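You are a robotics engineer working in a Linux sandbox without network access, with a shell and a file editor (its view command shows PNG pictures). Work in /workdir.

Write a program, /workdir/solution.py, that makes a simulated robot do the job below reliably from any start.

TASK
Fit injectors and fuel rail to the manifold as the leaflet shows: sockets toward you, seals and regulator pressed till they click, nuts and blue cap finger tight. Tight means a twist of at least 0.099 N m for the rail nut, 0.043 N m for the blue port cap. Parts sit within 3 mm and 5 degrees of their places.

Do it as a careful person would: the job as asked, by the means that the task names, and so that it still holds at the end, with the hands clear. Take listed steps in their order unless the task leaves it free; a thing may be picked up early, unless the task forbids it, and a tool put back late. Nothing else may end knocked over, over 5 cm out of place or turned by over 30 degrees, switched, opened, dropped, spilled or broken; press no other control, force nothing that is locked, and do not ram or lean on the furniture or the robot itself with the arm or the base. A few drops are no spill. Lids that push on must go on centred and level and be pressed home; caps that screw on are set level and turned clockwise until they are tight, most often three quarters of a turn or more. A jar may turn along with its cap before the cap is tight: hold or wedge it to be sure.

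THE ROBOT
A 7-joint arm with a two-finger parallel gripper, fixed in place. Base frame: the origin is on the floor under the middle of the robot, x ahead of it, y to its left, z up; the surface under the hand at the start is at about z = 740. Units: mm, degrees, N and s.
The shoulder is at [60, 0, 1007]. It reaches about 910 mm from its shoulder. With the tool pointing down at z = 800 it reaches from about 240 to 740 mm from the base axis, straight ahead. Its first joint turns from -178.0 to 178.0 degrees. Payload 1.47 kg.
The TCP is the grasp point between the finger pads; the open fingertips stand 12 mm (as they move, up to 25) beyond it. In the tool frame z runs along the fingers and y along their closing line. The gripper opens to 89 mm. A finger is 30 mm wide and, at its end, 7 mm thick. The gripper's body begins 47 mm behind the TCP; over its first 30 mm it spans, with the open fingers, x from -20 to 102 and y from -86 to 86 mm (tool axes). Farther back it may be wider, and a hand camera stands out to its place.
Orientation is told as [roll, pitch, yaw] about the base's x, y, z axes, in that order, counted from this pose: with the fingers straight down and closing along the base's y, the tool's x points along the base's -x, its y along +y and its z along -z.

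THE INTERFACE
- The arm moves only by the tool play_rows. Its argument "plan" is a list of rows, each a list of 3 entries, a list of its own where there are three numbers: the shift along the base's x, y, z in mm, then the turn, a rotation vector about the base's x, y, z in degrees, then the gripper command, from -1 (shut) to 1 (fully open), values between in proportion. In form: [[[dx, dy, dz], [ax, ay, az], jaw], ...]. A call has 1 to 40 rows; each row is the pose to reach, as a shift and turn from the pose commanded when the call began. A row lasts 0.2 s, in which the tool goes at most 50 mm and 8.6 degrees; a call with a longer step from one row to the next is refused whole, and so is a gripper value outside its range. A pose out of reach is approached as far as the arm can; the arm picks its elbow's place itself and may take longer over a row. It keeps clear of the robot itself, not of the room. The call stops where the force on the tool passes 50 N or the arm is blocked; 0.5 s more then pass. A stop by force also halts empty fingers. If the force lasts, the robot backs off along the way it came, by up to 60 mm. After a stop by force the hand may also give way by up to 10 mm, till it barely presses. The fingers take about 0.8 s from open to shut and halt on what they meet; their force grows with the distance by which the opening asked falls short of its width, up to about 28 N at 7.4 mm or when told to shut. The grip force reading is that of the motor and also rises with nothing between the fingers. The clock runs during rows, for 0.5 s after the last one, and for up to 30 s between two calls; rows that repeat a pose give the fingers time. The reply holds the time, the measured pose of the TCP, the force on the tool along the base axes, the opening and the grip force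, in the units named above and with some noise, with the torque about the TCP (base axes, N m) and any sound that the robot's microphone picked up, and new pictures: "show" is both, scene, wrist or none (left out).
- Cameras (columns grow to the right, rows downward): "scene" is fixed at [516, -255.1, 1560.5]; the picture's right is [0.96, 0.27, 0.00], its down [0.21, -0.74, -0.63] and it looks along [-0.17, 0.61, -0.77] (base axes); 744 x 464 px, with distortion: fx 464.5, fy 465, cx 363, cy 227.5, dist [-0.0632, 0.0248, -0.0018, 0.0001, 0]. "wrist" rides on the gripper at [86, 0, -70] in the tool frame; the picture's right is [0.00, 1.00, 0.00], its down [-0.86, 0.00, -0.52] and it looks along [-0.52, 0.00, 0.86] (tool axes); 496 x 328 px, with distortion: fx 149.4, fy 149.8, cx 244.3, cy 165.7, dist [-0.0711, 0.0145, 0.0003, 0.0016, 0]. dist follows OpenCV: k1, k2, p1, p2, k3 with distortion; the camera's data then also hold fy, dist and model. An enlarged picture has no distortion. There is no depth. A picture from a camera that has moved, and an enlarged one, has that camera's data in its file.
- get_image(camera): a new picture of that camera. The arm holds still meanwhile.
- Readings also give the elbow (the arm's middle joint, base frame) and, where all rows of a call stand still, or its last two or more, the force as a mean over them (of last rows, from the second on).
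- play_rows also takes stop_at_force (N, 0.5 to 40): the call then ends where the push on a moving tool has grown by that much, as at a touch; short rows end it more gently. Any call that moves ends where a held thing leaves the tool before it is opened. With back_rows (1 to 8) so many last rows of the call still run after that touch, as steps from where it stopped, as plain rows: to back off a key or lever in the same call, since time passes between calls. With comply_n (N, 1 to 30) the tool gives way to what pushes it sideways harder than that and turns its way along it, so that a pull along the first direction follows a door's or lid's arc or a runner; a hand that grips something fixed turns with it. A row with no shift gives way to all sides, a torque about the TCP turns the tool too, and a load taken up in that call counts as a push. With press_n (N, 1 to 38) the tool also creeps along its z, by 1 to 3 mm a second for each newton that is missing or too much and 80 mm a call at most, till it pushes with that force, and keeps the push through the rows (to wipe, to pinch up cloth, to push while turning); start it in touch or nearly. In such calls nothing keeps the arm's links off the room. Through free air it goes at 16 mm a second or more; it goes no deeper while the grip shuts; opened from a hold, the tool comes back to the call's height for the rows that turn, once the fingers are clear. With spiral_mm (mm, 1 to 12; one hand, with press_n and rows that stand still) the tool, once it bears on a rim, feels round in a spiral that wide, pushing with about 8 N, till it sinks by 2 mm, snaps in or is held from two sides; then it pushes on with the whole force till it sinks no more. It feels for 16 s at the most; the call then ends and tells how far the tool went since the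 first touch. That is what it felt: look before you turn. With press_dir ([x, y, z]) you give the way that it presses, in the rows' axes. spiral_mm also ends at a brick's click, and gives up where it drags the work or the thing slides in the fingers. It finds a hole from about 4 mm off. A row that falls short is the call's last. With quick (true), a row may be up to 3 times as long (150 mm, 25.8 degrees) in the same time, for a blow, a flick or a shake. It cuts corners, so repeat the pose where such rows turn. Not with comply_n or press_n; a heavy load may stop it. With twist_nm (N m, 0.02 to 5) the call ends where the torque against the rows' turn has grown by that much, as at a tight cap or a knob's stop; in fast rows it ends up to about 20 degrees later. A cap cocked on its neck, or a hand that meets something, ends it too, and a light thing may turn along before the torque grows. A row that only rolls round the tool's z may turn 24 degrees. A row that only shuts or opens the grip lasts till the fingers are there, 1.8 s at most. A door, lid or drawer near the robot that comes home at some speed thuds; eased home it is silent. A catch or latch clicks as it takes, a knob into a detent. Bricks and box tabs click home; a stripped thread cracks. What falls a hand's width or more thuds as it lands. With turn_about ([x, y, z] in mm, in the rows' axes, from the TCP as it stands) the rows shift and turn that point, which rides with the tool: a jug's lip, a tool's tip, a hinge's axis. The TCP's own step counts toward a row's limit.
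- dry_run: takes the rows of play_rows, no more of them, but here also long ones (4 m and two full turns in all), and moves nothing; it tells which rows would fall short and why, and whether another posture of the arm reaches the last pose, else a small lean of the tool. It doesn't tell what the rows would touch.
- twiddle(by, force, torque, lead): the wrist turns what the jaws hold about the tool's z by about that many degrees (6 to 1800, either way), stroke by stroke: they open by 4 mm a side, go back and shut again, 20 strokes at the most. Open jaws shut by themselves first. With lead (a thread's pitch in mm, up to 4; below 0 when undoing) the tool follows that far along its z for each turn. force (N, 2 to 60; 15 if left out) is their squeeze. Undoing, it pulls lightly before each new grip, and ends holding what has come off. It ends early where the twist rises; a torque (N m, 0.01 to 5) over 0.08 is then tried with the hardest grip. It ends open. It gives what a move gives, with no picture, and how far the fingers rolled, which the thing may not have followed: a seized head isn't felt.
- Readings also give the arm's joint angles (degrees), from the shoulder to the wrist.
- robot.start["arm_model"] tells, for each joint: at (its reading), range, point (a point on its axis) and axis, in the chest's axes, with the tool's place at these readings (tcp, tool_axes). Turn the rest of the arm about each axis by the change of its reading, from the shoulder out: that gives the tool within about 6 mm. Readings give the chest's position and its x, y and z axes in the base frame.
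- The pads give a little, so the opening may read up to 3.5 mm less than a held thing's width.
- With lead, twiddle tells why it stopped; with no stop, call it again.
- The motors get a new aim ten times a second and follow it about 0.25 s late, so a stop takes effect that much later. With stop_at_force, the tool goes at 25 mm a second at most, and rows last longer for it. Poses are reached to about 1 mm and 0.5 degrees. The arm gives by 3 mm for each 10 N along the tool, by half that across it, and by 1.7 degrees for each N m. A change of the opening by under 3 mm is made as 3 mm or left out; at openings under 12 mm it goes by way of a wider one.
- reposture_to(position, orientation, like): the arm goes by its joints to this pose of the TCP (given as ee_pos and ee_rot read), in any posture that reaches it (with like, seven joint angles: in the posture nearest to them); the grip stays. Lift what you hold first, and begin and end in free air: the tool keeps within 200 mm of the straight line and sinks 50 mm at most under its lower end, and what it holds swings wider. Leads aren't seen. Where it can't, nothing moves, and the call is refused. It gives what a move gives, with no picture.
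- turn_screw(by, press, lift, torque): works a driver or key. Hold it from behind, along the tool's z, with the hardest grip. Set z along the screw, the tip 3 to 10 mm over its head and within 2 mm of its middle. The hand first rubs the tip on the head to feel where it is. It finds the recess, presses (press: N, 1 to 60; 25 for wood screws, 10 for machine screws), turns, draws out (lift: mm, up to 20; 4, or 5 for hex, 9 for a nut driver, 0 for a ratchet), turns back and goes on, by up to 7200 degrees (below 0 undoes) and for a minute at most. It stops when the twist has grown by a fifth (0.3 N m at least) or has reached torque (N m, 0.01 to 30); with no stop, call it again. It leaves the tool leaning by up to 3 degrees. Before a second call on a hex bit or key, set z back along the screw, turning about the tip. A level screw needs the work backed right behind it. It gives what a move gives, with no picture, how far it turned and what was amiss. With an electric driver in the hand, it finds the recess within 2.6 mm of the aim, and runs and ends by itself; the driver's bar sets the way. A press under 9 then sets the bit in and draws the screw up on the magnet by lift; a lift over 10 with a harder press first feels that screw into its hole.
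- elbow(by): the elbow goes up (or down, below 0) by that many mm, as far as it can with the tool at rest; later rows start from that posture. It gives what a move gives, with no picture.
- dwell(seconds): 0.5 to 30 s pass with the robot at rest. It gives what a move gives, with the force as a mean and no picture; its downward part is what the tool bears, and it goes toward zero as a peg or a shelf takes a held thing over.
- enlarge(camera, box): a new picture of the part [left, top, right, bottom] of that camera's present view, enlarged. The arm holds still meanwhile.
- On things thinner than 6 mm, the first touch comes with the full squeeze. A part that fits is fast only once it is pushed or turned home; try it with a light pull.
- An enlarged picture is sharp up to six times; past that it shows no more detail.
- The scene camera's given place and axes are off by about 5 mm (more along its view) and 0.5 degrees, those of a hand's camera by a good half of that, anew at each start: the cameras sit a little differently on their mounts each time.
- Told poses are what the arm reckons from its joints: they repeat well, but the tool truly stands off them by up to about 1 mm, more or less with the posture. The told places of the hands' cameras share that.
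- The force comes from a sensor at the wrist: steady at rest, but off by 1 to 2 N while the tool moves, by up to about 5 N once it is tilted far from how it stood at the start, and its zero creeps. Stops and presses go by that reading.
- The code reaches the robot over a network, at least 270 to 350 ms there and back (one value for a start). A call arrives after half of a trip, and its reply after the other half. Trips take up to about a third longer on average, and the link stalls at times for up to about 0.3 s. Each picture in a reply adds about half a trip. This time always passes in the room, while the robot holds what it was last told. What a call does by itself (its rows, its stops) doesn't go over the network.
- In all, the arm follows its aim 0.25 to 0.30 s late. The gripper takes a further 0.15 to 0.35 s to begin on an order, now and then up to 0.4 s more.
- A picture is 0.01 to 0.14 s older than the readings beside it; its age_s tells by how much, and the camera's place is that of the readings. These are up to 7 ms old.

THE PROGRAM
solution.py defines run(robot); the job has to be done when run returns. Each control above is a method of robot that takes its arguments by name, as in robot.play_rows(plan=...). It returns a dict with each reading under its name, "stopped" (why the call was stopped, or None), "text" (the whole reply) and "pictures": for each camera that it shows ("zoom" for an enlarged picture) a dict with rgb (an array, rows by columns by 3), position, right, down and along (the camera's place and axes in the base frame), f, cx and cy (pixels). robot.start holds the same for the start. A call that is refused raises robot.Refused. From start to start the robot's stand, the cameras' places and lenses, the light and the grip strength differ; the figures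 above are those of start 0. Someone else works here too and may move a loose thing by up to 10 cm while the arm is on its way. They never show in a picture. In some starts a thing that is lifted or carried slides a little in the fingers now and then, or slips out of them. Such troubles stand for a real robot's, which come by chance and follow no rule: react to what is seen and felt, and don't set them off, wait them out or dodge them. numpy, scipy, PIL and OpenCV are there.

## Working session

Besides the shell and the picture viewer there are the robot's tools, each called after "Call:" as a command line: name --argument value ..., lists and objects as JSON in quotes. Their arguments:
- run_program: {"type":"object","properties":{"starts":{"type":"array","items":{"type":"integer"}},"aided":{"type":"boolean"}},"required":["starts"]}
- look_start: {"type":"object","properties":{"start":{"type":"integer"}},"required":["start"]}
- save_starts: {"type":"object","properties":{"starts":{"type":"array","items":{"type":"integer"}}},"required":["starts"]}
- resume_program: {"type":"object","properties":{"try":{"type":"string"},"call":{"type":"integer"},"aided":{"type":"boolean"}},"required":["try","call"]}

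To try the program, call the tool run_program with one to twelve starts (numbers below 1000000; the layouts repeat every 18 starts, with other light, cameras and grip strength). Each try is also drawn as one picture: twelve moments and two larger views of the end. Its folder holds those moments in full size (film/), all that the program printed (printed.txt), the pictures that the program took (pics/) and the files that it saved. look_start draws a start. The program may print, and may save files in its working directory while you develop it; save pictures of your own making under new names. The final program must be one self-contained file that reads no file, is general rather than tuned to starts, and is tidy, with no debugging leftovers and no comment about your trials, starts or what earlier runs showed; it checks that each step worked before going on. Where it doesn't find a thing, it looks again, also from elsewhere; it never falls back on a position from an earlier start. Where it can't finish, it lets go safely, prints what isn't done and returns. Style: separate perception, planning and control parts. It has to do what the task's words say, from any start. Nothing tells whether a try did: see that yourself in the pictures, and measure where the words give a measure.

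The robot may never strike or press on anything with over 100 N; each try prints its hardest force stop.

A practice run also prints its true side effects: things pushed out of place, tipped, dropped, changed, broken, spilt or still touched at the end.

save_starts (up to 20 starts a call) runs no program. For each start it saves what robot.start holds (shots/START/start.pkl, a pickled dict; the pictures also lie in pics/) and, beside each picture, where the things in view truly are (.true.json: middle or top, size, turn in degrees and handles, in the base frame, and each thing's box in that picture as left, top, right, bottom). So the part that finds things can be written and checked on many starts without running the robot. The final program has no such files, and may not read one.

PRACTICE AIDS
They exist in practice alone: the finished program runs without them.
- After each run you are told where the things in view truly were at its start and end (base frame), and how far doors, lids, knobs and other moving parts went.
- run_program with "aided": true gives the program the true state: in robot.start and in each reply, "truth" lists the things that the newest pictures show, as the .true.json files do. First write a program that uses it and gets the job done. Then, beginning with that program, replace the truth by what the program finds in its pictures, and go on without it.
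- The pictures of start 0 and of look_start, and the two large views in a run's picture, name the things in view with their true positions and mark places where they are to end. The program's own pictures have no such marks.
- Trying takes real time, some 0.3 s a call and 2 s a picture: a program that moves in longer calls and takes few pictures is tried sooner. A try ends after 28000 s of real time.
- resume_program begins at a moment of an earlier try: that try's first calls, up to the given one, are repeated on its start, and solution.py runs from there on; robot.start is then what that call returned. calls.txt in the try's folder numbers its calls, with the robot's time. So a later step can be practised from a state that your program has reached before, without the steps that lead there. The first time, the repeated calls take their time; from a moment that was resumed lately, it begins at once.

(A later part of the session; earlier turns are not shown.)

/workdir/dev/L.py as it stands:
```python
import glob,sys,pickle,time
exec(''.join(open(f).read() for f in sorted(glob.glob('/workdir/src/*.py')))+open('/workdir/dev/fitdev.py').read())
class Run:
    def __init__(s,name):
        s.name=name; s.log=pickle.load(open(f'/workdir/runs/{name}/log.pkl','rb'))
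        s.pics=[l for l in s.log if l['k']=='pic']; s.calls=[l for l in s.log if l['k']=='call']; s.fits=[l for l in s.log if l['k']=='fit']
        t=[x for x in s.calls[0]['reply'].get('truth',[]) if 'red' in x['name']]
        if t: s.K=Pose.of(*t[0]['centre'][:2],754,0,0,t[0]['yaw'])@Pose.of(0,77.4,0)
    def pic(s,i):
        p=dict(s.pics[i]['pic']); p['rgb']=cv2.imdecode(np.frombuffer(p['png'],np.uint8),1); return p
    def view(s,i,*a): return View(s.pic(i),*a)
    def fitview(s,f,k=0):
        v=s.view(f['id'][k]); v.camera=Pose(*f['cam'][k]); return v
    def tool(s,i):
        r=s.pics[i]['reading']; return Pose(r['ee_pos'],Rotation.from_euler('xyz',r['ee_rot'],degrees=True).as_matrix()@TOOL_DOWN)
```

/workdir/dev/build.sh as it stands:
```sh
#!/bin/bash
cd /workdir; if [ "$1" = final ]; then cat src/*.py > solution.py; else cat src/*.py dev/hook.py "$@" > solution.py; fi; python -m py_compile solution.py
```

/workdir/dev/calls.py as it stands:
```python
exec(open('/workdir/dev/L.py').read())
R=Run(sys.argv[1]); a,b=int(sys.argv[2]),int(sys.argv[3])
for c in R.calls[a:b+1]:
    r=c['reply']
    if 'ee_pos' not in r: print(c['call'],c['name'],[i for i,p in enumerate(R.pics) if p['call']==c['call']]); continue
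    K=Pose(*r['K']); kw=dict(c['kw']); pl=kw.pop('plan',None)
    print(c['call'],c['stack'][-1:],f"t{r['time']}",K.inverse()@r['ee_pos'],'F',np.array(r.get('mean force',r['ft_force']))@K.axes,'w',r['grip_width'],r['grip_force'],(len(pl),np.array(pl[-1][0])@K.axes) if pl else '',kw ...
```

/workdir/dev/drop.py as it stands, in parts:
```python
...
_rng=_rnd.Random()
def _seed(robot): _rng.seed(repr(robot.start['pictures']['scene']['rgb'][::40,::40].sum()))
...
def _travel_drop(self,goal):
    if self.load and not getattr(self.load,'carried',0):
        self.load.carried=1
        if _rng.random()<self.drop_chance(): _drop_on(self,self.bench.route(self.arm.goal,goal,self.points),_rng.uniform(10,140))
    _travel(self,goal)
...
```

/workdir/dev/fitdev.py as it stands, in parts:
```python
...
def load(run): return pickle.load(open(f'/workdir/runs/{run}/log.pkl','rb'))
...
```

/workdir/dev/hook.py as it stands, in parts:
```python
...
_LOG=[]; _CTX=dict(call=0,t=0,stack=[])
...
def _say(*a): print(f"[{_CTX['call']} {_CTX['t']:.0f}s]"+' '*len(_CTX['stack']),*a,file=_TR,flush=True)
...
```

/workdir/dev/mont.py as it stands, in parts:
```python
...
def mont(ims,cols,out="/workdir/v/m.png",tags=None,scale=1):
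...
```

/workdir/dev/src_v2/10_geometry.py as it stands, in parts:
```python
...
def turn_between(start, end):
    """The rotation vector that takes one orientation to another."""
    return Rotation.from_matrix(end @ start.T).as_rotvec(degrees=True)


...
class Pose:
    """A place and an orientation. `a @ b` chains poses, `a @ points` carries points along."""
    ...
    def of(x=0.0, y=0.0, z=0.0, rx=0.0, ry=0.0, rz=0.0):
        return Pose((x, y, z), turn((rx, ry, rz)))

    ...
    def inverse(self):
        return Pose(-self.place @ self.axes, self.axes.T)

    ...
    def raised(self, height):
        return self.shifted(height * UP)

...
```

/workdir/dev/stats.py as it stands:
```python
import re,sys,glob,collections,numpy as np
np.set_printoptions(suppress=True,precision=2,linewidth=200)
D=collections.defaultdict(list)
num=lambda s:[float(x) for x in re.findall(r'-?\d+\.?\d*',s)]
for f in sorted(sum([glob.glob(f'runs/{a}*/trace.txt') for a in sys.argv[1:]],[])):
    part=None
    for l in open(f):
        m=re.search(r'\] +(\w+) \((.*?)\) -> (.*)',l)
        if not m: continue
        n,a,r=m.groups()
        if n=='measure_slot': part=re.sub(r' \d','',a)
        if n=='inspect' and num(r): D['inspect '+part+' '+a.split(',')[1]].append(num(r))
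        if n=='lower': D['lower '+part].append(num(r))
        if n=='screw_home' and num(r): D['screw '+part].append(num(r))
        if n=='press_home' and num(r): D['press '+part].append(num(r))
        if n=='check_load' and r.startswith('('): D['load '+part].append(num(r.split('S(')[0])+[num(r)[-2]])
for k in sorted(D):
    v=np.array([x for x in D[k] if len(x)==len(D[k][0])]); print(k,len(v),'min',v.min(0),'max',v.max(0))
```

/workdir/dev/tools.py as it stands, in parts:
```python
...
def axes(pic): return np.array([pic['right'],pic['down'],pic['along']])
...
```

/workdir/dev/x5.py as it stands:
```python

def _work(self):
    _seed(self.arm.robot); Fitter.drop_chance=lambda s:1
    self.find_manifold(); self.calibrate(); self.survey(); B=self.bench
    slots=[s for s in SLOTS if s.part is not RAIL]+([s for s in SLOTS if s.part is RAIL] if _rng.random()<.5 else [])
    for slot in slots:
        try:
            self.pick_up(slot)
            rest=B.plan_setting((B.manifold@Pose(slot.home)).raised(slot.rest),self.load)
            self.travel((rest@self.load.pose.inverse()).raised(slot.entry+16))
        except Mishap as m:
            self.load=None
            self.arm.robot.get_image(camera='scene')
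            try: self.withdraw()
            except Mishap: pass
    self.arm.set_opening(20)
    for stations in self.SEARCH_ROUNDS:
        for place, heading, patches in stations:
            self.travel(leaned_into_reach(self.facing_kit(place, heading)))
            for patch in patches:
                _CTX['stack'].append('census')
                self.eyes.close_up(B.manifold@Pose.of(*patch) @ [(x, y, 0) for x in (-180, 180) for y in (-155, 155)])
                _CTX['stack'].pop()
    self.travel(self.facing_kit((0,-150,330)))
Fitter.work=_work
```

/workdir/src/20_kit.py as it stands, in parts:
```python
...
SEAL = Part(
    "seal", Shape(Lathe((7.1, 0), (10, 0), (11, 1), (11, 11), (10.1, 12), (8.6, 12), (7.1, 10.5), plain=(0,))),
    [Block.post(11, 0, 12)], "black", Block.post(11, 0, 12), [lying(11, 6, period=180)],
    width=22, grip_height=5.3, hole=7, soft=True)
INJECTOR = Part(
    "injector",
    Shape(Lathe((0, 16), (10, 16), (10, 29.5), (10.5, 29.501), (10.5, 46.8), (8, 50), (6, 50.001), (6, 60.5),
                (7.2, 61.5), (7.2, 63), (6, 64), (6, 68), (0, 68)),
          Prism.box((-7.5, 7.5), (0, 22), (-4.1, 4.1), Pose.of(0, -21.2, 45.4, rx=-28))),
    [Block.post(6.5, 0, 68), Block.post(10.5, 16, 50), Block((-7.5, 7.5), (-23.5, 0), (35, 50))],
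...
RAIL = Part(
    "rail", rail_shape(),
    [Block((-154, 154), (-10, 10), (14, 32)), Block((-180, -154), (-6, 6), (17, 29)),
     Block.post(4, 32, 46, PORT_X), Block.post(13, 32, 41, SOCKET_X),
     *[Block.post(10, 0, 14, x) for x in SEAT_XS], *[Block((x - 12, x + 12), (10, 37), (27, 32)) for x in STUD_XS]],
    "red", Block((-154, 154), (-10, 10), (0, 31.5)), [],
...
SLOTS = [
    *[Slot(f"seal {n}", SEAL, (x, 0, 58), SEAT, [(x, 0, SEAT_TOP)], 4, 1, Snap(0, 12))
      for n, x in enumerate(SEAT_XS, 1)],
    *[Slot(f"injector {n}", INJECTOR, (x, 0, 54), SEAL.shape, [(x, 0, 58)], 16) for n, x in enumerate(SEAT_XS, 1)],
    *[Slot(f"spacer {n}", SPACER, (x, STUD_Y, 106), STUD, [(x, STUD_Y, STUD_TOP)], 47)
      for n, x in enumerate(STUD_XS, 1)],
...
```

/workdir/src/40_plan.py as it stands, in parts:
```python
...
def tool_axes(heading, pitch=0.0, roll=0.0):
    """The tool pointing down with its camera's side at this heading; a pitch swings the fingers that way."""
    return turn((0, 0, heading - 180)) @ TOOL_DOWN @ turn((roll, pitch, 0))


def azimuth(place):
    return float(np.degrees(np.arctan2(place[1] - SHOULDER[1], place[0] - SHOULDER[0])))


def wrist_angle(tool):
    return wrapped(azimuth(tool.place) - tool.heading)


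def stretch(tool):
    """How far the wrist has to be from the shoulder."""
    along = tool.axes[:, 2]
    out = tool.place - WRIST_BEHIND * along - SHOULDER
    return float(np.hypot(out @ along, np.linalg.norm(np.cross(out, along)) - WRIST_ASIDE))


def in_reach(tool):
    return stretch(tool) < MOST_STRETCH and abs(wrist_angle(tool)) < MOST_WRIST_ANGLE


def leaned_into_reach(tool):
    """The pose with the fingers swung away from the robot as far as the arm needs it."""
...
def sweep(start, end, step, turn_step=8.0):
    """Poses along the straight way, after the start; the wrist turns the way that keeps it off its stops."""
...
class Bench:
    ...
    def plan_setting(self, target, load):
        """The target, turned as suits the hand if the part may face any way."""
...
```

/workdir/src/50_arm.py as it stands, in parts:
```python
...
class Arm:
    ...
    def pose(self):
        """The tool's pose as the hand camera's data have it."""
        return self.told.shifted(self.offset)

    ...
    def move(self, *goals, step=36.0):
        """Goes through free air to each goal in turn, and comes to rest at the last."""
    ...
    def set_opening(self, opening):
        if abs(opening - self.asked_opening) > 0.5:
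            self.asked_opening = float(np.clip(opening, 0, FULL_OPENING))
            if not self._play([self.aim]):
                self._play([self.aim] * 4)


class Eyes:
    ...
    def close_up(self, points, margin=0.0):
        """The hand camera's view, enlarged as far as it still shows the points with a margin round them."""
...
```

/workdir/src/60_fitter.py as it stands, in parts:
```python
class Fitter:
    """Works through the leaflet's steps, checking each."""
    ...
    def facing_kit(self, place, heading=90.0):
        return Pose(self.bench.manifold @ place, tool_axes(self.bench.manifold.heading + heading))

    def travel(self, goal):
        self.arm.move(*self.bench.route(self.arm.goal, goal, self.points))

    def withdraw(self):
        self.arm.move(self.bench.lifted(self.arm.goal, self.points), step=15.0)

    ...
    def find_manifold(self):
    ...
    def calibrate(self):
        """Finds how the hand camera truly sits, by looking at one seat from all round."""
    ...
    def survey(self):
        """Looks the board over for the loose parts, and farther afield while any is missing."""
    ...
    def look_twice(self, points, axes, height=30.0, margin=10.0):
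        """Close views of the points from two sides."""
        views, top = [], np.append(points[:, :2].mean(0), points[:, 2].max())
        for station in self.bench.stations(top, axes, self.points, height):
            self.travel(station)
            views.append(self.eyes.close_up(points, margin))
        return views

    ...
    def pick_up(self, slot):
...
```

```bash
cd /workdir; cat > dev/rest.py <<'E'
exec(open('/workdir/dev/L.py').read())
for name in sys.argv[1:]:
    R=Run(name); t=[c['reply']['truth'] for c in R.calls if c['reply'].get('truth')][-1]; o=[]
    for x in t:
        if 'manifold' in x['name'] or 'board' in x['name']: continue
        p=R.K.inverse()@x['centre']; o.append(f"{x['name'].split()[-1][:3]}({p[0]:.0f},{p[1]-1.4:.0f},{p[2]:.0f})t{x['tilt']}")
    print(name,*o)
E
python dev/rest.py 021_start{0,1,2,3,4,6}; grep -H "!!" runs/021*/trace.txt | cut -c1-150 | grep -v thud; grep -c thud runs/021*/trace.txt; python - <<'E'
exec(open('/workdir/dev/L.py').read())
ims=[];tags=[]
for n in (0,1,2,3,4,6):
    R=Run(f'021_start{n}'); ids=[i for i,p in enumerate(R.pics) if p['stack'][-1:]==['census']]
    for i in (ids[2],ids[1],ids[0]): ims.append(R.pic(i)['rgb']); tags.append(f'{n} {i}')
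mont(ims,3,tags=tags)
E
```

```text
021_start0 inj(-265,-57,36)t0 inj(-264,-6,36)t0 inj(-265,44,36)t0 inj(-230,85,34)t0 spa(194,85,9)t90 spa(159,-75,9)t90 rai(-1,-21,75)t0 sea(-170,-60,6)t0 sea(-180,26,6)t180 sea(-168,50,6)t0 sea(-207,100,6)t0 nut(208,-52,5)t0 nut(212,-2,5)t0 reg(184,-2,18)t90 cap(230,-29,7)t180
021_start1 inj(-183,-25,34)t0 inj(-265,-6,36)t0 inj(-264,43,36)t0 inj(-265,93,36)t0 spa(205,50,15)t0 spa(229,85,15)t180 rai(0,-80,23)t0 sea(-216,-39,6)t180 sea(-183,4,6)t0 sea(-127,34,53)t2 sea(-241,161,-8)t0 nut(198,-82,5)t180 nut(242,44,6)t90 reg(262,75,26)t0 cap(257,-15,7)t0
021_start2 inj(-265,-56,36)t0 inj(-193,-38,13)t66 inj(-178,17,10)t90 inj(-183,70,34)t0 spa(183,31,9)t90 spa(215,93,9)t90 rai(0,-79,23)t0 sea(-161,44,11)t90 sea(-235,22,11)t90 sea(-221,34,6)t0 sea(-207,101,6)t0 nut(144,-34,57)t0 nut(211,2,5)t0 reg(221,51,22)t38 cap(237,-18,7)t0
021_start3 inj(-189,-34,10)t85 inj(-265,-5,36)t0 inj(-214,43,34)t0 inj(-187,49,14)t90 spa(167,56,15)t0 spa(205,100,15)t0 rai(0,-79,23)t0 sea(-208,-52,6)t0 sea(-195,-0,6)t0 sea(-168,47,6)t0 sea(-207,100,6)t0 nut(131,-30,58)t90 nut(209,5,5)t0 reg(205,35,24)t0 cap(249,-65,7)t0
021_start4 inj(-181,-160,-4)t90 inj(-265,-8,36)t0 inj(-192,28,34)t0 inj(-264,94,36)t0 spa(217,80,9)t90 spa(205,99,15)t0 rai(-1,-20,75)t0 sea(-185,-63,6)t180 sea(-207,5,6)t180 sea(-180,3,6)t0 sea(-207,100,6)t0 nut(207,-50,5)t0 nut(251,-73,5)t0 reg(184,28,24)t0 cap(202,1,8)t87
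021_start6 inj(-230,-77,10)t90 inj(-202,-39,10)t90 inj(-181,5,13)t66 inj(-265,93,36)t0 spa(205,49,15)t0 spa(205,99,15)t0 rai(-0,-80,23)t0 sea(-177,-35,6)t0 sea(-207,22,11)t90 sea(-208,50,6)t0 sea(-207,100,6)t0 nut(100,-45,8)t149 reg(262,73,26)t0 cap(258,-16,7)t0
runs/021_start0/trace.txt:4
runs/021_start1/trace.txt:3
runs/021_start2/trace.txt:3
runs/021_start3/trace.txt:5
runs/021_start4/trace.txt:5
runs/021_start6/trace.txt:3
```

View /workdir/v/m.png

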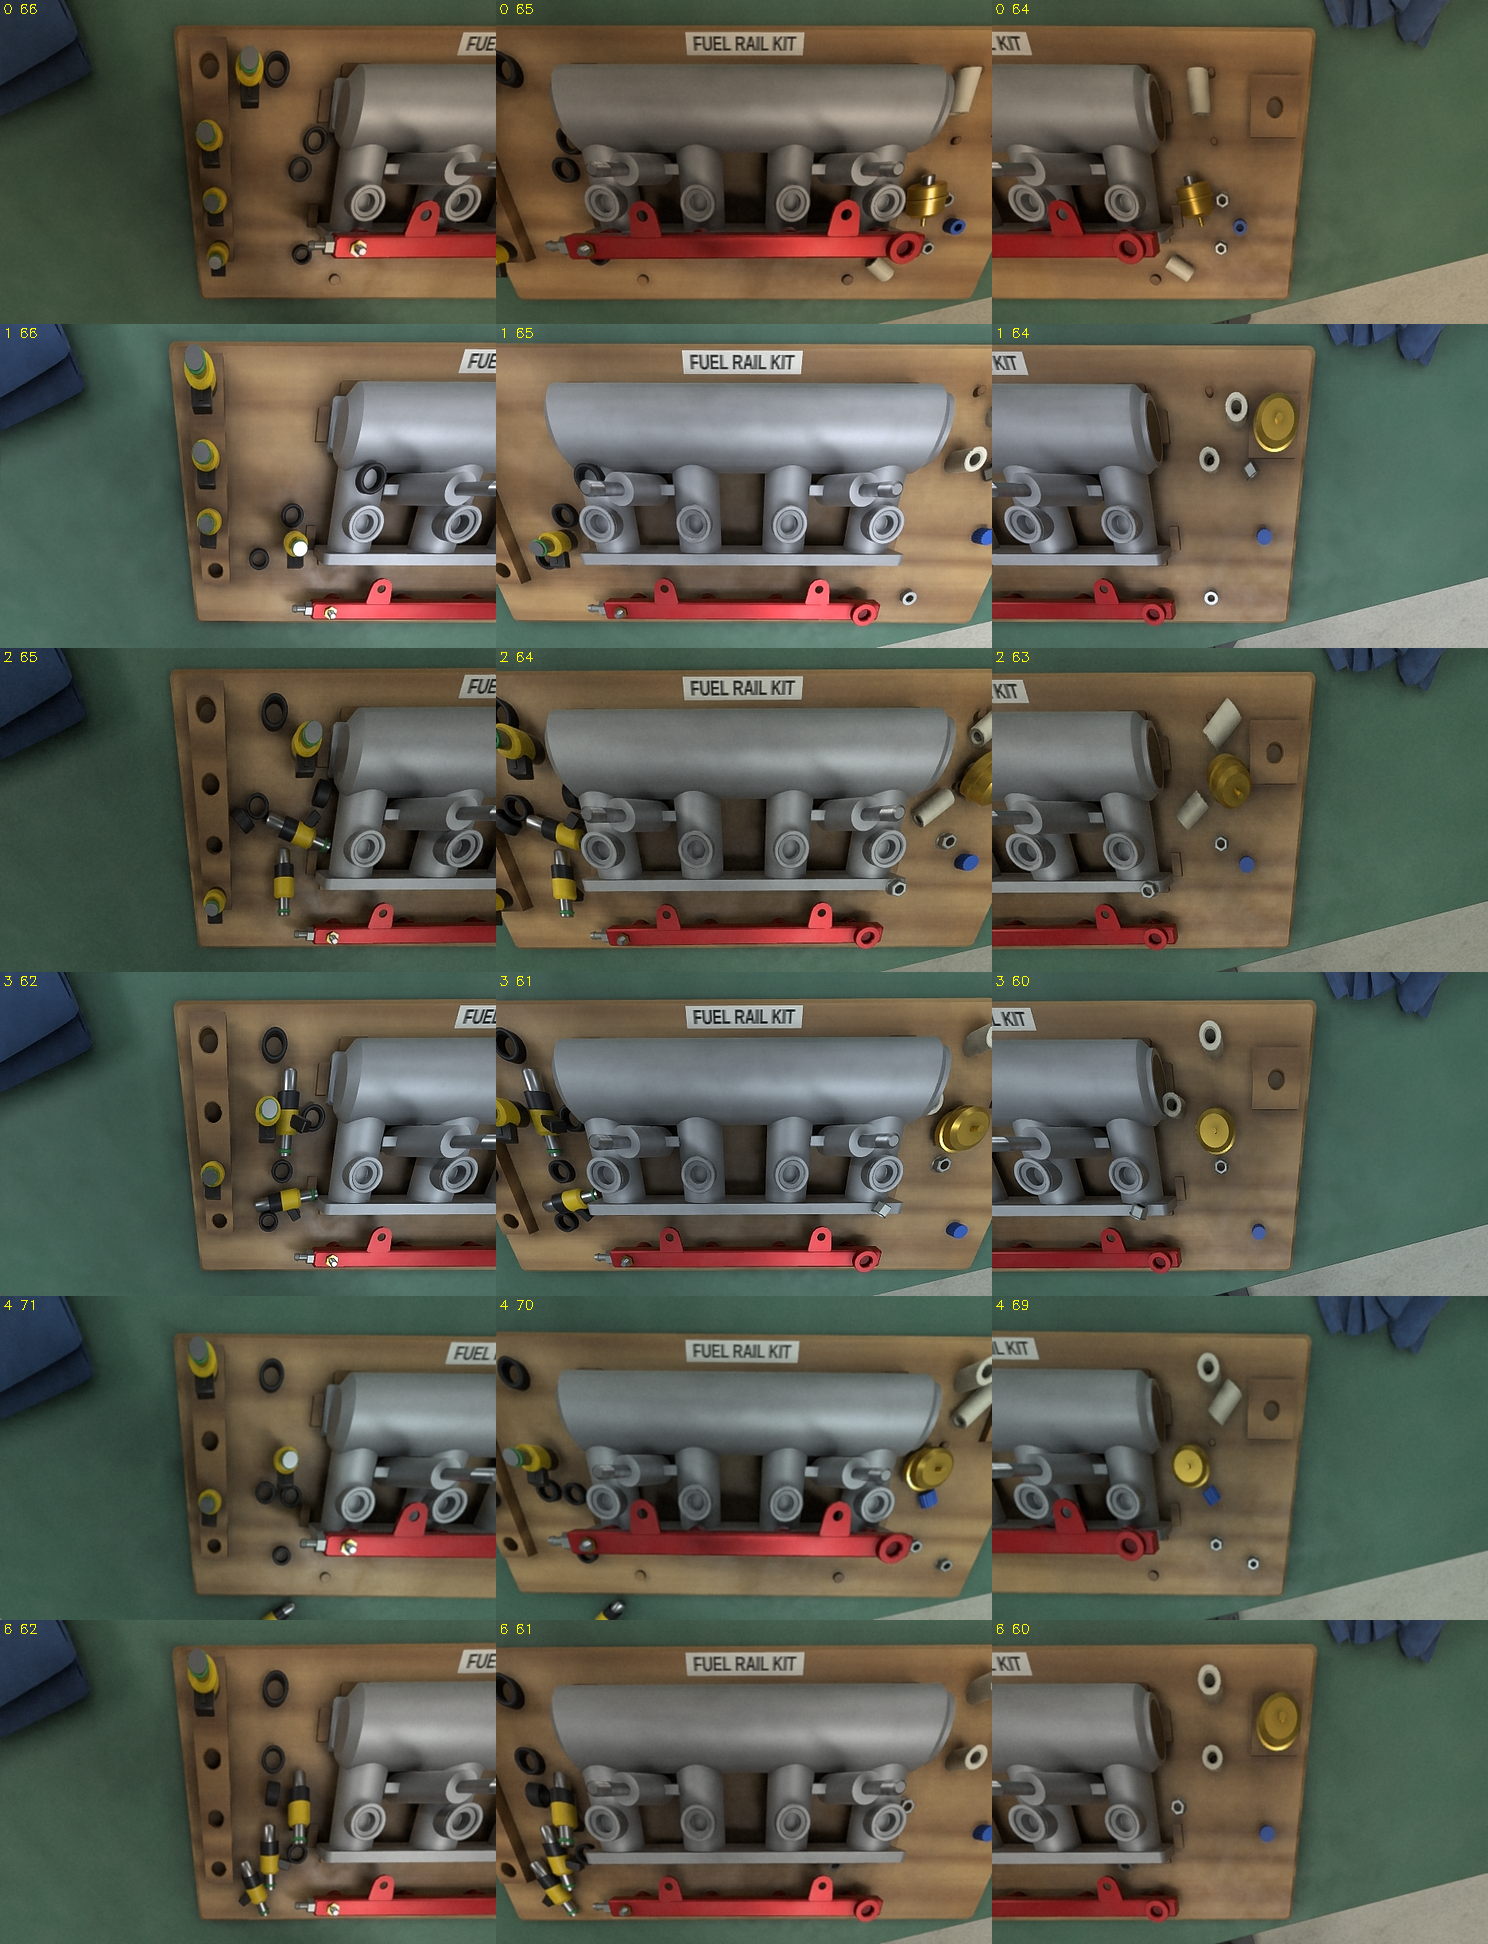

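```bash
cd /workdir
cat > dev/x6.py <<'E'

def _work(self):
    _seed(self.arm.robot); Fitter.drop_chance=lambda s:1; arm=self.arm; robot=arm.robot
    self.find_manifold(); self.calibrate(); self.survey(); B=self.bench; K=B.manifold
    T0=robot.get_image(camera='wrist').get('truth') or []
    # steep poses in free air
    arm.set_opening(30)
    for place in ((-215,-95,130),):
        p=K@place
        for dh,pitch in ((0,30),(0,60),(70,60),(-70,60),(0,-30),(180,-60),(100,-45),(-100,-45),(140,50)):
            tool=Pose(p,tool_axes(azimuth(p)+dh,pitch))
            if not in_reach(tool): _say('steep',dh,pitch,'not in reach',stretch(tool),wrist_angle(tool)); continue
            try:
                self.travel(Pose(p,tool_axes(azimuth(p))))
                rows=[[(q.place-arm.aim.place).tolist(),turn_between(arm.aim.axes,q.axes).tolist(),0] for q in sweep(arm.aim,tool,100,25)]
                _say('dry',robot.dry_run(plan=rows)['text'][:300])
                arm.move(tool); _say('steep',dh,pitch,arm.reading['joint angles'],arm.reading['elbow'],arm.force)
                _CTX['stack'].append('steep'); robot.get_image(camera='scene'); _CTX['stack'].pop()
            except Mishap as m: _say('steep',dh,pitch,m,arm.reading['joint angles'])
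    self.travel(self.facing_kit(self.LOOKOUT))
    slots=[s for s in SLOTS if s.part is not RAIL and _rng.random()<{SEAL:.5,INJECTOR:.6}.get(s.part,.9)]+([s for s in SLOTS if s.part is RAIL] if _rng.random()<.6 else [])
    for slot in slots:
        try:
            self.pick_up(slot)
            rest=B.plan_setting((B.manifold@Pose(slot.home)).raised(slot.rest),self.load)
            self.travel((rest@self.load.pose.inverse()).raised(slot.entry+16))
        except Mishap as m:
            self.load=None
            try: self.withdraw()
            except Mishap: pass
    self.arm.set_opening(20); seen=[]
    for stations in self.SEARCH_ROUNDS[:2]:
        for place, heading, patches in stations:
            self.travel(leaned_into_reach(self.facing_kit(place, heading)))
            for patch in patches:
                _CTX['stack'].append('census')
                self.eyes.close_up(B.manifold@Pose.of(*patch) @ [(x, y, 0) for x in (-180, 180) for y in (-155, 155)])
                _CTX['stack'].pop()
                for x in _LOG[-2]['reply'].get('truth') or []:
                    if not any(x['centre']==y['centre'] for y in seen): seen.append(x)
    for x in seen:
        if 'manifold' in x['name'] or 'board' in x['name'] or not any(w in x['name'] for w in('injector','rail','regulator','cap')): continue
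        c=np.array(x['centre'],float); rail='red' in x['name']
        if any(y['name']==x['name'] and np.linalg.norm(c-y['centre'])<4 for y in robot.start['truth']) and x['tilt']<5: continue
        if x['tilt']<5 and c[2]<795 and not rail and _rng.random()<.6: continue
        r=np.linalg.norm(x['size'])/2+5
        pts=c+np.array([(a,b,z) for a in(-1,1) for b in(-1,1) for z in(-.6,.6)])*r*.8 if not rail else c+np.array([(a,b,z) for a in(-170,170) for b in(-40,40) for z in(-25,25)])@K.axes.T
        _CTX['stack'].append('close'); _LOG.append(dict(k='thing',truth=x,first=sum(1 for l in _LOG if l['k']=='pic')))
        try: self.look_twice(pts,tool_axes(K.heading+90),90.0 if rail else 30.0)
        except Mishap: pass
        _CTX['stack'].pop()
    self.travel(self.facing_kit((0,-150,330)))
Fitter.work=_work
E
sed -i 's/_rng.uniform(10,140)/_rng.uniform(20,125)/' dev/drop.py; dev/build.sh dev/drop.py dev/x6.py && echo ok
```

```text
ok
```

Call:
run_program --starts '[5,7,8,9,10,13,15]' --aided true

```text
start 5: the program ran to its end; ended at 608 s after 237 calls; force stops 0; side effects: none; picture: runs/022_start5/film.png
truly, at the start (base frame, mm): yellow injector middle [234.0, 575.0, 790.0], turned -61.0 degrees; yellow injector middle [277.0, 599.0, 790.0], turned -61.0 degrees; yellow injector middle [321.0, 624.0, 790.0], turned -61.0 degrees; yellow injector middle [365.0, 648.0, 790.0], turned -61.0 degrees; rail spacer middle [554.0, 216.0, 769.0], turned -61.0 degrees; rail spacer middle [597.0, 240.0, 769.0], turned -61.0 degrees; red fuel rail middle [342.0, 333.0, 777.0], turned -61.0 degrees; black injector seal middle [267.0, 529.0, 760.0], turned -61.0 degrees; black injector seal middle [311.0, 553.0, 760.0], turned -61.0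 degrees; black injector seal middle [354.0, 577.0, 760.0], turned -61.0 degrees; black injector seal middle [398.0, 601.0, 760.0], turned -61.0 degrees; rail nut middle [467.0, 166.0, 759.0], turned -61.0 degrees; rail nut middle [511.0, 190.0, 759.0], turned -61.0 degrees; pressure regulator middle [603.0, 178.0, 780.0], turned -61.0 degrees; blue port cap middle [522.0, 138.0, 761.0], turned -61.0 degrees; inlet manifold middle [437.0, 386.0, 830.0], turned -61.0 degrees
truly, at the end (base frame, mm): yellow injector middle [233.0, 575.0, 790.0], turned -61.0 degrees; yellow injector middle [321.0, 529.0, 764.0], turned 25.0 degrees; yellow injector middle [321.0, 624.0, 790.0], turned -61.0 degrees; yellow injector middle [365.0, 648.0, 790.0], turned -61.0 degrees; rail spacer middle [511.0, 215.0, 763.0], turned -112.0 degrees; rail spacer middle [532.0, 240.0, 763.0], turned 4.0 degrees; red fuel rail middle [342.0, 333.0, 777.0], turned -61.0 degrees; black injector seal middle [333.0, 599.0, 765.0], turned 90.0 degrees; black injector seal middle [347.0, 542.0, 760.0], turned 2.0 degrees; black injector seal middle [356.0, 575.0, 760.0], turned -62.0 degrees; black injector seal middle [398.0, 601.0, 760.0], turned -61.0 degrees; rail nut middle [467.0, 166.0, 759.0], turned -61.0 degrees; rail nut middle [517.0, 184.0, 759.0], turned -57.0 degrees; pressure regulator middle [544.0, 140.0, 773.0], turned 41.0 degrees; blue port cap middle [519.0, 137.0, 761.0], turned -63.0 degrees; inlet manifold middle [437.0, 386.0, 830.0], turned -61.0 degrees

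start 7: the program ran to its end; ended at 555 s after 202 calls; force stops 0; side effects: none; picture: runs/022_start7/film.png
truly, at the start (base frame, mm): yellow injector middle [233.0, 475.0, 790.0], turned -61.0 degrees; yellow injector middle [277.0, 499.0, 790.0], turned -61.0 degrees; yellow injector middle [321.0, 524.0, 790.0], turned -61.0 degrees; yellow injector middle [365.0, 548.0, 790.0], turned -61.0 degrees; rail spacer middle [553.0, 116.0, 769.0], turned -61.0 degrees; rail spacer middle [597.0, 140.0, 769.0], turned -61.0 degrees; red fuel rail middle [342.0, 233.0, 777.0], turned -61.0 degrees; black injector seal middle [267.0, 429.0, 760.0], turned -61.0 degrees; black injector seal middle [311.0, 453.0, 760.0], turned -61.0 degrees; black injector seal middle [354.0, 477.0, 760.0], turned -61.0 degrees; black injector seal middle [398.0, 501.0, 760.0], turned -61.0 degrees; rail nut middle [467.0, 66.0, 759.0], turned -61.0 degrees; rail nut middle [511.0, 90.0, 759.0], turned -61.0 degrees; pressure regulator middle [603.0, 78.0, 780.0], turned -61.0 degrees; blue port cap middle [522.0, 38.0, 761.0], turned -61.0 degrees; inlet manifold middle [437.0, 286.0, 830.0], turned -61.0 degrees
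truly, at the end (base frame, mm): yellow injector middle [281.0, 422.0, 788.0], turned -62.0 degrees; yellow injector middle [297.0, 465.0, 767.0], turned -138.0 degrees; yellow injector middle [321.0, 524.0, 790.0], turned -61.0 degrees; yellow injector middle [365.0, 548.0, 790.0], turned -61.0 degrees; rail spacer middle [521.0, 136.0, 763.0], turned -143.0 degrees; rail spacer middle [597.0, 140.0, 769.0], turned -61.0 degrees; red fuel rail middle [341.0, 233.0, 777.0], turned -61.0 degrees; black injector seal middle [266.0, 426.0, 760.0], turned -61.0 degrees; black injector seal middle [325.0, 425.0, 760.0], turned -71.0 degrees; black injector seal middle [355.0, 431.0, 760.0], turned -166.0 degrees; black injector seal middle [398.0, 501.0, 760.0], turned -61.0 degrees; rail nut middle [467.0, 66.0, 759.0], turned -61.0 degrees; rail nut middle [512.0, 90.0, 759.0], turned -61.0 degrees; pressure regulator middle [603.0, 78.0, 780.0], turned -61.0 degrees; blue port cap middle [482.0, 100.0, 762.0], turned 105.0 degrees; inlet manifold middle [437.0, 286.0, 830.0], turned -61.0 degrees
Not done: the arm does not get to its goal

start 8: the program ran to its end; ended at 474 s after 204 calls; force stops 0; side effects: none; picture: runs/022_start8/film.png
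truly, at the start (base frame, mm): yellow injector middle [466.0, 136.0, 790.0], turned -106.0 degrees; yellow injector middle [514.0, 122.0, 790.0], turned -106.0 degrees; yellow injector middle [562.0, 108.0, 790.0], turned -106.0 degrees; yellow injector middle [610.0, 94.0, 790.0], turned -106.0 degrees; rail spacer middle [438.0, -344.0, 769.0], turned -106.0 degrees; rail spacer middle [486.0, -358.0, 769.0], turned -106.0 degrees; red fuel rail middle [371.0, -112.0, 777.0], turned -106.0 degrees; black injector seal middle [456.0, 79.0, 760.0], turned -106.0 degrees; black injector seal middle [504.0, 65.0, 760.0], turned -106.0 degrees; black injector seal middle [552.0, 51.0, 760.0], turned -106.0 degrees; black injector seal middle [601.0, 37.0, 760.0], turned -106.0 degrees; rail nut middle [342.0, -319.0, 759.0], turned -106.0 degrees; rail nut middle [390.0, -333.0, 759.0], turned -106.0 degrees; pressure regulator middle [446.0, -406.0, 780.0], turned -106.0 degrees; blue port cap middle [361.0, -377.0, 761.0], turned -106.0 degrees
truly, at the end (base frame, mm): yellow injector middle [466.0, 136.0, 790.0], turned -106.0 degrees; yellow injector middle [514.0, 122.0, 790.0], turned -106.0 degrees; yellow injector middle [562.0, 108.0, 790.0], turned -106.0 degrees; yellow injector middle [610.0, 94.0, 790.0], turned -106.0 degrees; rail spacer middle [344.0, -296.0, 763.0], turned 114.0 degrees; rail spacer middle [612.0, -329.0, 749.0], turned -106.0 degrees; red fuel rail middle [368.0, -110.0, 780.0], turned -109.0 degrees; black injector seal middle [463.0, 63.0, 760.0], turned -123.0 degrees; black injector seal middle [504.0, 65.0, 760.0], turned -106.0 degrees; black injector seal middle [552.0, 51.0, 760.0], turned -106.0 degrees; black injector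 seal middle [601.0, 37.0, 760.0], turned -106.0 degrees; rail nut middle [376.0, -258.0, 811.0], turned -92.0 degrees; rail nut middle [390.0, -333.0, 759.0], turned -106.0 degrees; pressure regulator middle [447.0, -405.0, 780.0], turned -105.0 degrees; blue port cap middle [382.0, -366.0, 761.0], turned 153.0 degrees; inlet manifold middle [476.0, -142.0, 830.0], turned -106.0 degrees

start 9: the program ran to its end; ended at 515 s after 198 calls; force stops 0; side effects: none; picture: runs/022_start9/film.png
truly, at the start (base frame, mm): yellow injector middle [333.0, 475.0, 790.0], turned -61.0 degrees; yellow injector middle [377.0, 499.0, 790.0], turned -61.0 degrees; yellow injector middle [421.0, 524.0, 790.0], turned -61.0 degrees; yellow injector middle [465.0, 548.0, 790.0], turned -61.0 degrees; rail spacer middle [653.0, 116.0, 769.0], turned -61.0 degrees; rail spacer middle [697.0, 140.0, 769.0], turned -61.0 degrees; red fuel rail middle [441.0, 233.0, 777.0], turned -61.0 degrees; black injector seal middle [367.0, 429.0, 760.0], turned -61.0 degrees; black injector seal middle [411.0, 453.0, 760.0], turned -61.0 degrees; black injector seal middle [454.0, 477.0, 760.0], turned -61.0 degrees; black injector seal middle [498.0, 501.0, 760.0], turned -61.0 degrees; rail nut middle [567.0, 66.0, 759.0], turned -61.0 degrees; rail nut middle [611.0, 90.0, 759.0], turned -61.0 degrees; pressure regulator middle [703.0, 78.0, 780.0], turned -61.0 degrees; blue port cap middle [622.0, 38.0, 761.0], turned -61.0 degrees; inlet manifold middle [537.0, 286.0, 830.0], turned -61.0 degrees
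truly, at the end (base frame, mm): yellow injector middle [372.0, 404.0, 764.0], turned -28.0 degrees; yellow injector middle [397.0, 463.0, 771.0], turned -17.0 degrees; yellow injector middle [421.0, 524.0, 790.0], turned -61.0 degrees; yellow injector middle [465.0, 548.0, 790.0], turned -61.0 degrees; rail spacer middle [655.0, 116.0, 769.0], turned -62.0 degrees; rail spacer middle [697.0, 140.0, 769.0], turned -61.0 degrees; red fuel rail middle [441.0, 233.0, 777.0], turned -61.0 degrees; black injector seal middle [417.0, 379.0, 812.0], turned -86.0 degrees; black injector seal middle [411.0, 453.0, 760.0], turned -61.0 degrees; black injector seal middle [454.0, 477.0, 760.0], turned -61.0 degrees; black injector seal middle [498.0, 501.0, 760.0], turned -61.0 degrees; rail nut middle [567.0, 66.0, 759.0], turned -61.0 degrees; rail nut middle [617.0, 86.0, 759.0], turned -64.0 degrees; pressure regulator middle [704.0, 79.0, 780.0], turned -61.0 degrees; blue port cap middle [592.0, 93.0, 761.0], turned -47.0 degrees; inlet manifold middle [537.0, 286.0, 830.0], turned -61.0 degrees

start 10: the program ran to its end; ended at 528 s after 229 calls; force stops 0; side effects: none; picture: runs/022_start10/film.png
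truly, at the start (base frame, mm): yellow injector middle [333.0, 525.0, 790.0], turned -61.0 degrees; yellow injector middle [377.0, 549.0, 790.0], turned -61.0 degrees; yellow injector middle [421.0, 574.0, 790.0], turned -61.0 degrees; yellow injector middle [465.0, 598.0, 790.0], turned -61.0 degrees; rail spacer middle [654.0, 166.0, 769.0], turned -61.0 degrees; rail spacer middle [697.0, 190.0, 769.0], turned -61.0 degrees; red fuel rail middle [442.0, 283.0, 777.0], turned -61.0 degrees; black injector seal middle [367.0, 479.0, 760.0], turned -61.0 degrees; black injector seal middle [411.0, 503.0, 760.0], turned -61.0 degrees; black injector seal middle [454.0, 527.0, 760.0], turned -61.0 degrees; black injector seal middle [498.0, 551.0, 760.0], turned -61.0 degrees; rail nut middle [567.0, 116.0, 759.0], turned -61.0 degrees; rail nut middle [611.0, 140.0, 759.0], turned -61.0 degrees; pressure regulator middle [703.0, 128.0, 780.0], turned -61.0 degrees; blue port cap middle [622.0, 88.0, 761.0], turned -61.0 degrees
truly, at the end (base frame, mm): yellow injector middle [334.0, 525.0, 790.0], turned -63.0 degrees; yellow injector middle [408.0, 485.0, 788.0], turned -62.0 degrees; yellow injector middle [422.0, 574.0, 790.0], turned -62.0 degrees; yellow injector middle [465.0, 598.0, 790.0], turned -61.0 degrees; rail spacer middle [654.0, 166.0, 769.0], turned -68.0 degrees; rail spacer middle [657.0, 214.0, 776.0], turned -36.0 degrees; red fuel rail middle [451.0, 282.0, 778.0], turned -61.0 degrees; black injector seal middle [368.0, 479.0, 760.0], turned -61.0 degrees; black injector seal middle [433.0, 549.0, 765.0], turned 93.0 degrees; black injector seal middle [454.0, 527.0, 760.0], turned -61.0 degrees; black injector seal middle [498.0,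 551.0, 760.0], turned -61.0 degrees; rail nut middle [564.0, 118.0, 759.0], turned -61.0 degrees; rail nut middle [605.0, 106.0, 759.0], turned -16.0 degrees; pressure regulator middle [612.0, 175.0, 772.0], turned -58.0 degrees; blue port cap middle [622.0, 88.0, 761.0], turned -61.0 degrees; inlet manifold middle [537.0, 336.0, 830.0], turned -61.0 degrees

start 13: the program ran to its end; ended at 543 s after 230 calls; force stops 0; side effects: none; picture: runs/022_start13/film.png
truly, at the start (base frame, mm): yellow injector middle [334.0, 575.0, 790.0], turned -61.0 degrees; yellow injector middle [377.0, 599.0, 790.0], turned -61.0 degrees; yellow injector middle [421.0, 624.0, 790.0], turned -61.0 degrees; yellow injector middle [465.0, 648.0, 790.0], turned -61.0 degrees; rail spacer middle [654.0, 216.0, 769.0], turned -61.0 degrees; rail spacer middle [697.0, 240.0, 769.0], turned -61.0 degrees; red fuel rail middle [442.0, 333.0, 777.0], turned -61.0 degrees; black injector seal middle [367.0, 529.0, 760.0], turned -61.0 degrees; black injector seal middle [411.0, 553.0, 760.0], turned -61.0 degrees; black injector seal middle [454.0, 577.0, 760.0], turned -61.0 degrees; black injector seal middle [498.0, 601.0, 760.0], turned -61.0 degrees; rail nut middle [567.0, 166.0, 759.0], turned -61.0 degrees; rail nut middle [611.0, 190.0, 759.0], turned -61.0 degrees; pressure regulator middle [703.0, 178.0, 780.0], turned -61.0 degrees; blue port cap middle [622.0, 138.0, 761.0], turned -61.0 degrees
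truly, at the end (base frame, mm): yellow injector middle [333.0, 575.0, 790.0], turned -63.0 degrees; yellow injector middle [376.0, 599.0, 790.0], turned -61.0 degrees; yellow injector middle [421.0, 624.0, 790.0], turned -61.0 degrees; yellow injector middle [465.0, 648.0, 790.0], turned -61.0 degrees; rail spacer middle [623.0, 222.0, 763.0], turned -132.0 degrees; rail spacer middle [656.0, 251.0, 763.0], turned -64.0 degrees; red fuel rail middle [441.0, 333.0, 777.0], turned -61.0 degrees; black injector seal middle [355.0, 557.0, 765.0], turned 120.0 degrees; black injector seal middle [413.0, 541.0, 760.0], turned -63.0 degrees; black injector seal middle [454.0, 577.0, 760.0], turned -61.0 degrees; black injector seal middle [498.0, 601.0, 760.0], turned -61.0 degrees; rail nut middle [562.0, 191.0, 759.0], turned -56.0 degrees; rail nut middle [611.0, 188.0, 759.0], turned -61.0 degrees; pressure regulator middle [681.0, 231.0, 772.0], turned -80.0 degrees; blue port cap middle [570.0, 166.0, 761.0], turned -53.0 degrees; inlet manifold middle [537.0, 386.0, 830.0], turned -61.0 degrees

start 15: the program ran to its end; ended at 502 s after 223 calls; force stops 0; side effects: none; picture: runs/022_start15/film.png
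truly, at the start (base frame, mm): yellow injector middle [234.0, 575.0, 790.0], turned -61.0 degrees; yellow injector middle [277.0, 599.0, 790.0], turned -61.0 degrees; yellow injector middle [321.0, 624.0, 790.0], turned -61.0 degrees; yellow injector middle [365.0, 648.0, 790.0], turned -61.0 degrees; rail spacer middle [554.0, 216.0, 769.0], turned -61.0 degrees; rail spacer middle [597.0, 240.0, 769.0], turned -61.0 degrees; red fuel rail middle [342.0, 333.0, 777.0], turned -61.0 degrees; black injector seal middle [267.0, 529.0, 760.0], turned -61.0 degrees; black injector seal middle [311.0, 553.0, 760.0], turned -61.0 degrees; black injector seal middle [354.0, 577.0, 760.0], turned -61.0 degrees; black injector seal middle [398.0, 601.0, 760.0], turned -61.0 degrees; rail nut middle [467.0, 166.0, 759.0], turned -61.0 degrees; rail nut middle [511.0, 190.0, 759.0], turned -61.0 degrees; pressure regulator middle [603.0, 178.0, 780.0], turned -61.0 degrees; blue port cap middle [522.0, 138.0, 761.0], turned -61.0 degrees
truly, at the end (base frame, mm): yellow injector middle [234.0, 575.0, 790.0], turned -61.0 degrees; yellow injector middle [292.0, 506.0, 767.0], turned -32.0 degrees; yellow injector middle [322.0, 624.0, 790.0], turned -60.0 degrees; yellow injector middle [372.0, 619.0, 788.0], turned -62.0 degrees; rail spacer middle [553.0, 217.0, 769.0], turned -75.0 degrees; rail spacer middle [597.0, 240.0, 769.0], turned -59.0 degrees; red fuel rail middle [358.0, 343.0, 769.0], turned -61.0 degrees; black injector seal middle [267.0, 529.0, 760.0], turned -61.0 degrees; black injector seal middle [306.0, 541.0, 765.0], turned -1.0 degrees; black injector seal middle [354.0, 577.0, 760.0], turned -61.0 degrees; black injector seal middle [398.0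, 601.0, 760.0], turned -61.0 degrees; rail nut middle [468.0, 166.0, 759.0], turned -58.0 degrees; rail nut middle [505.0, 130.0, 759.0], turned -5.0 degrees; pressure regulator middle [505.0, 230.0, 772.0], turned -68.0 degrees; blue port cap middle [525.0, 135.0, 761.0], turned -48.0 degrees; inlet manifold middle [437.0, 386.0, 830.0], turned -61.0 degrees
```

```bash
cd /workdir; grep -E "steep|dry" runs/022_start7/trace.txt | cut -c1-330; grep -E "steep" runs/022_start13/trace.txt | cut -c1-170; grep -h -E "steep.*(does not|stopped)" runs/022*/trace.txt | cut -c1-200; tail -4 runs/022_start7/trace.txt | cut -c1-200; python dev/calls.py 022_start7 198 202 | cut -c1-200; python - <<'E'
exec(open('/workdir/dev/L.py').read())
R=Run('022_start7')
for c in R.calls[197:203]: print(c['reply'].get('joint angles'),c['reply'].get('text','')[-200:].replace('\n',' | ') if c['call']>200 else '')
ims=[];tags=[]
for n in (5,7,8,9,10,13,15):
    R=Run(f'022_start{n}')
    for l in R.log:
        if l['k']=='thing' and l['first']<len(R.pics) and (l['truth']['tilt']>4 or l['truth']['centre'][2]>795):
            ims.append(cv2.resize(np.clip((R.pic(l['first'])['rgb']/255.)**.7*270,0,255).astype(np.uint8),None,fx=.5,fy=.5,interpolation=cv2.INTER_AREA)); tags.append(f"{n}:{l['first']} t{l['truth']['tilt']}")
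mont(ims,6,tags=tags)
E
```

```text
[48 203s] dry every row is in reach
[49 206s] steep 0 30 [75.0, -9.4, -8.2, 156.1, -7.9, 3.5, 6.1] [68.0, 1.0, 1304.9] [-0.9  1.1  0.6]
[52 209s] dry every row is in reach
[53 212s] steep 0 60 [49.0, 12.9, 19.8, 167.3, 2.0, -59.7, -4.8] [121.0, 97.0, 1282.0] [-2.   1.4  2.6]
[56 216s] dry every row is in reach
[57 220s] steep 70 60 [80.8, 13.2, -39.2, 132.5, 72.5, 76.0, -142.7] [110.1, 100.1, 1283.1] [ 0.8 -0.4  0.2]
[60 225s] dry every row is in reach
[61 228s] steep -70 60 [105.0, 10.5, -12.0, 133.1, -65.9, 67.3, 139.6] [44.1, 103.0, 1286.0] [-3.1  2.1  3.7]
[64 233s] dry every row is in reach
[65 235s] steep 0 -30 [91.2, 27.4, -27.3, 97.0, 9.5, 88.8, -7.9] [80.0, 177.1, 1246.0] [ 0.2 -0.4  0.1]
[66 235s] steep 180 -60 not in reach 204.99028840303134 -180.0
[68 239s] dry every row is in reach
[69 243s] steep 100 -45 [107.9, 8.8, -21.0, 128.5, -48.0, 62.1, -50.8] [48.8, 93.8, 1289.0] [-2.1  1.3  2.7]
[72 248s] dry every row is in reach
[73 252s] steep -100 -45 [84.2, 10.6, -36.7, 127.6, 55.6, 68.9, 45.7] [100.9, 91.9, 1287.0] [ 0.8 -0.5 -0.3]
[76 258s] dry every row is in reach
[77 263s] steep 140 50 [63.7, 37.0, -10.1, 84.9, 25.5, 105.5, -159.4] [165.1, 190.8, 1210.0] [ 1.1 -1.1 -0.5]
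[39 108s] steep 0 30 [58.7, 12.8, 3.7, 129.1, -4.0, 8.2, 3.1] [117.0, 101.0, 1281.1] [-0.7  0.2 -0.4]
[43 115s] steep 0 60 [65.9, 23.7, -3.9, 141.9, -2.0, -45.5, 2.4] [131.1, 150.0, 1253.9] [-1.2  0.6 -0.3]
[47 123s] steep 70 60 [12.9, 34.0, 37.1, 107.9, 52.4, 54.7, -124.0] [246.9, 74.9, 1226.1] [-0.4  0.5  0.4]
[51 132s] steep -70 60 [97.3, 30.0, -18.6, 106.8, -61.4, 61.9, 128.1] [52.0, 190.0, 1236.1] [-0.5  0.6 -1.1]
[52 132s] steep 0 -30 not in reach 648.7987429866498 0.0
[52 132s] steep 180 -60 not in reach 332.9512187983832 -180.0
[55 141s] steep 100 -45 [72.8, 29.4, 6.4, 98.7, -52.5, 69.1, -56.8] [110.0, 183.1, 1237.1] [-0.3  0.4 -0.9]
[59 151s] steep -100 -45 [45.1, 29.5, 2.9, 98.6, 48.2, 66.9, 58.9] [191.9, 136.1, 1236.0] [-0.2  0.3  0.1]
[60 151s] steep 140 50 not in reach 681.2811034428222 -140.0
[186 518s]  examine (raiP[  0.28 -91.44   0.  ]h-0.1l0.0,ndarray) -> S(P[  0.03 -91.15   0.43]h0.0l0.0,0.63,#49)
[190 533s] pick_up (rail) -> P[-0.4   0.   36.55]h-179.9l179.8
[192 537s] DROPPED rail P[  0.77 -91.87 117.25]h-180.0l179.9
[202 555s] real 639 s
198 enlarge [52]
199 [] t552.0 [-228.73  -61.    260.87] F [-0.02  0.17  0.05] w 20.0 0.1 (12, array([-230.28,   -0.36,    0.14]))   
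200 enlarge [53]
201 [] t554.2 [-262.65  -70.71  260.27] F [0.41 0.12 0.  ] w 20.0 0.1 (8, array([-100.02,  -29.78,   -0.49]))   
202 [] t555.3 [-263.38  -69.97  260.87] F [ 0.41  0.12 -0.1 ] w 20.0 0.0 (3, array([-66.81, -19.94,  -0.17]))   
[117.0, -44.7, -58.7, 124.7, -37.1, 84.0, 43.3] 
None 
[163.5, -17.4, -88.0, 107.9, -18.1, 73.4, 52.2] 
None 
[175.3, -25.9, -91.1, 104.1, -26.6, 76.8, 61.8] ulder); short by 35.0 mm and 0.0 degrees) | joints allow a turn about the tool's z of: [120.0, -240.0] | chest position: [0.0, -0.0, 1007.1] | chest axes: [[1.0, 0.0, 0.0], [0.0, 1.0, 0.0], [0.0, 0.0, 1.0]]
[175.7, -27.3, -90.6, 103.7, -27.9, 77.4, 62.7] ulder); short by 34.0 mm and 0.0 degrees) | joints allow a turn about the tool's z of: [120.0, -240.0] | chest position: [0.0, -0.0, 1007.1] | chest axes: [[1.0, 0.0, 0.0], [0.0, 1.0, 0.0], [0.0, 0.0, 1.0]]
```

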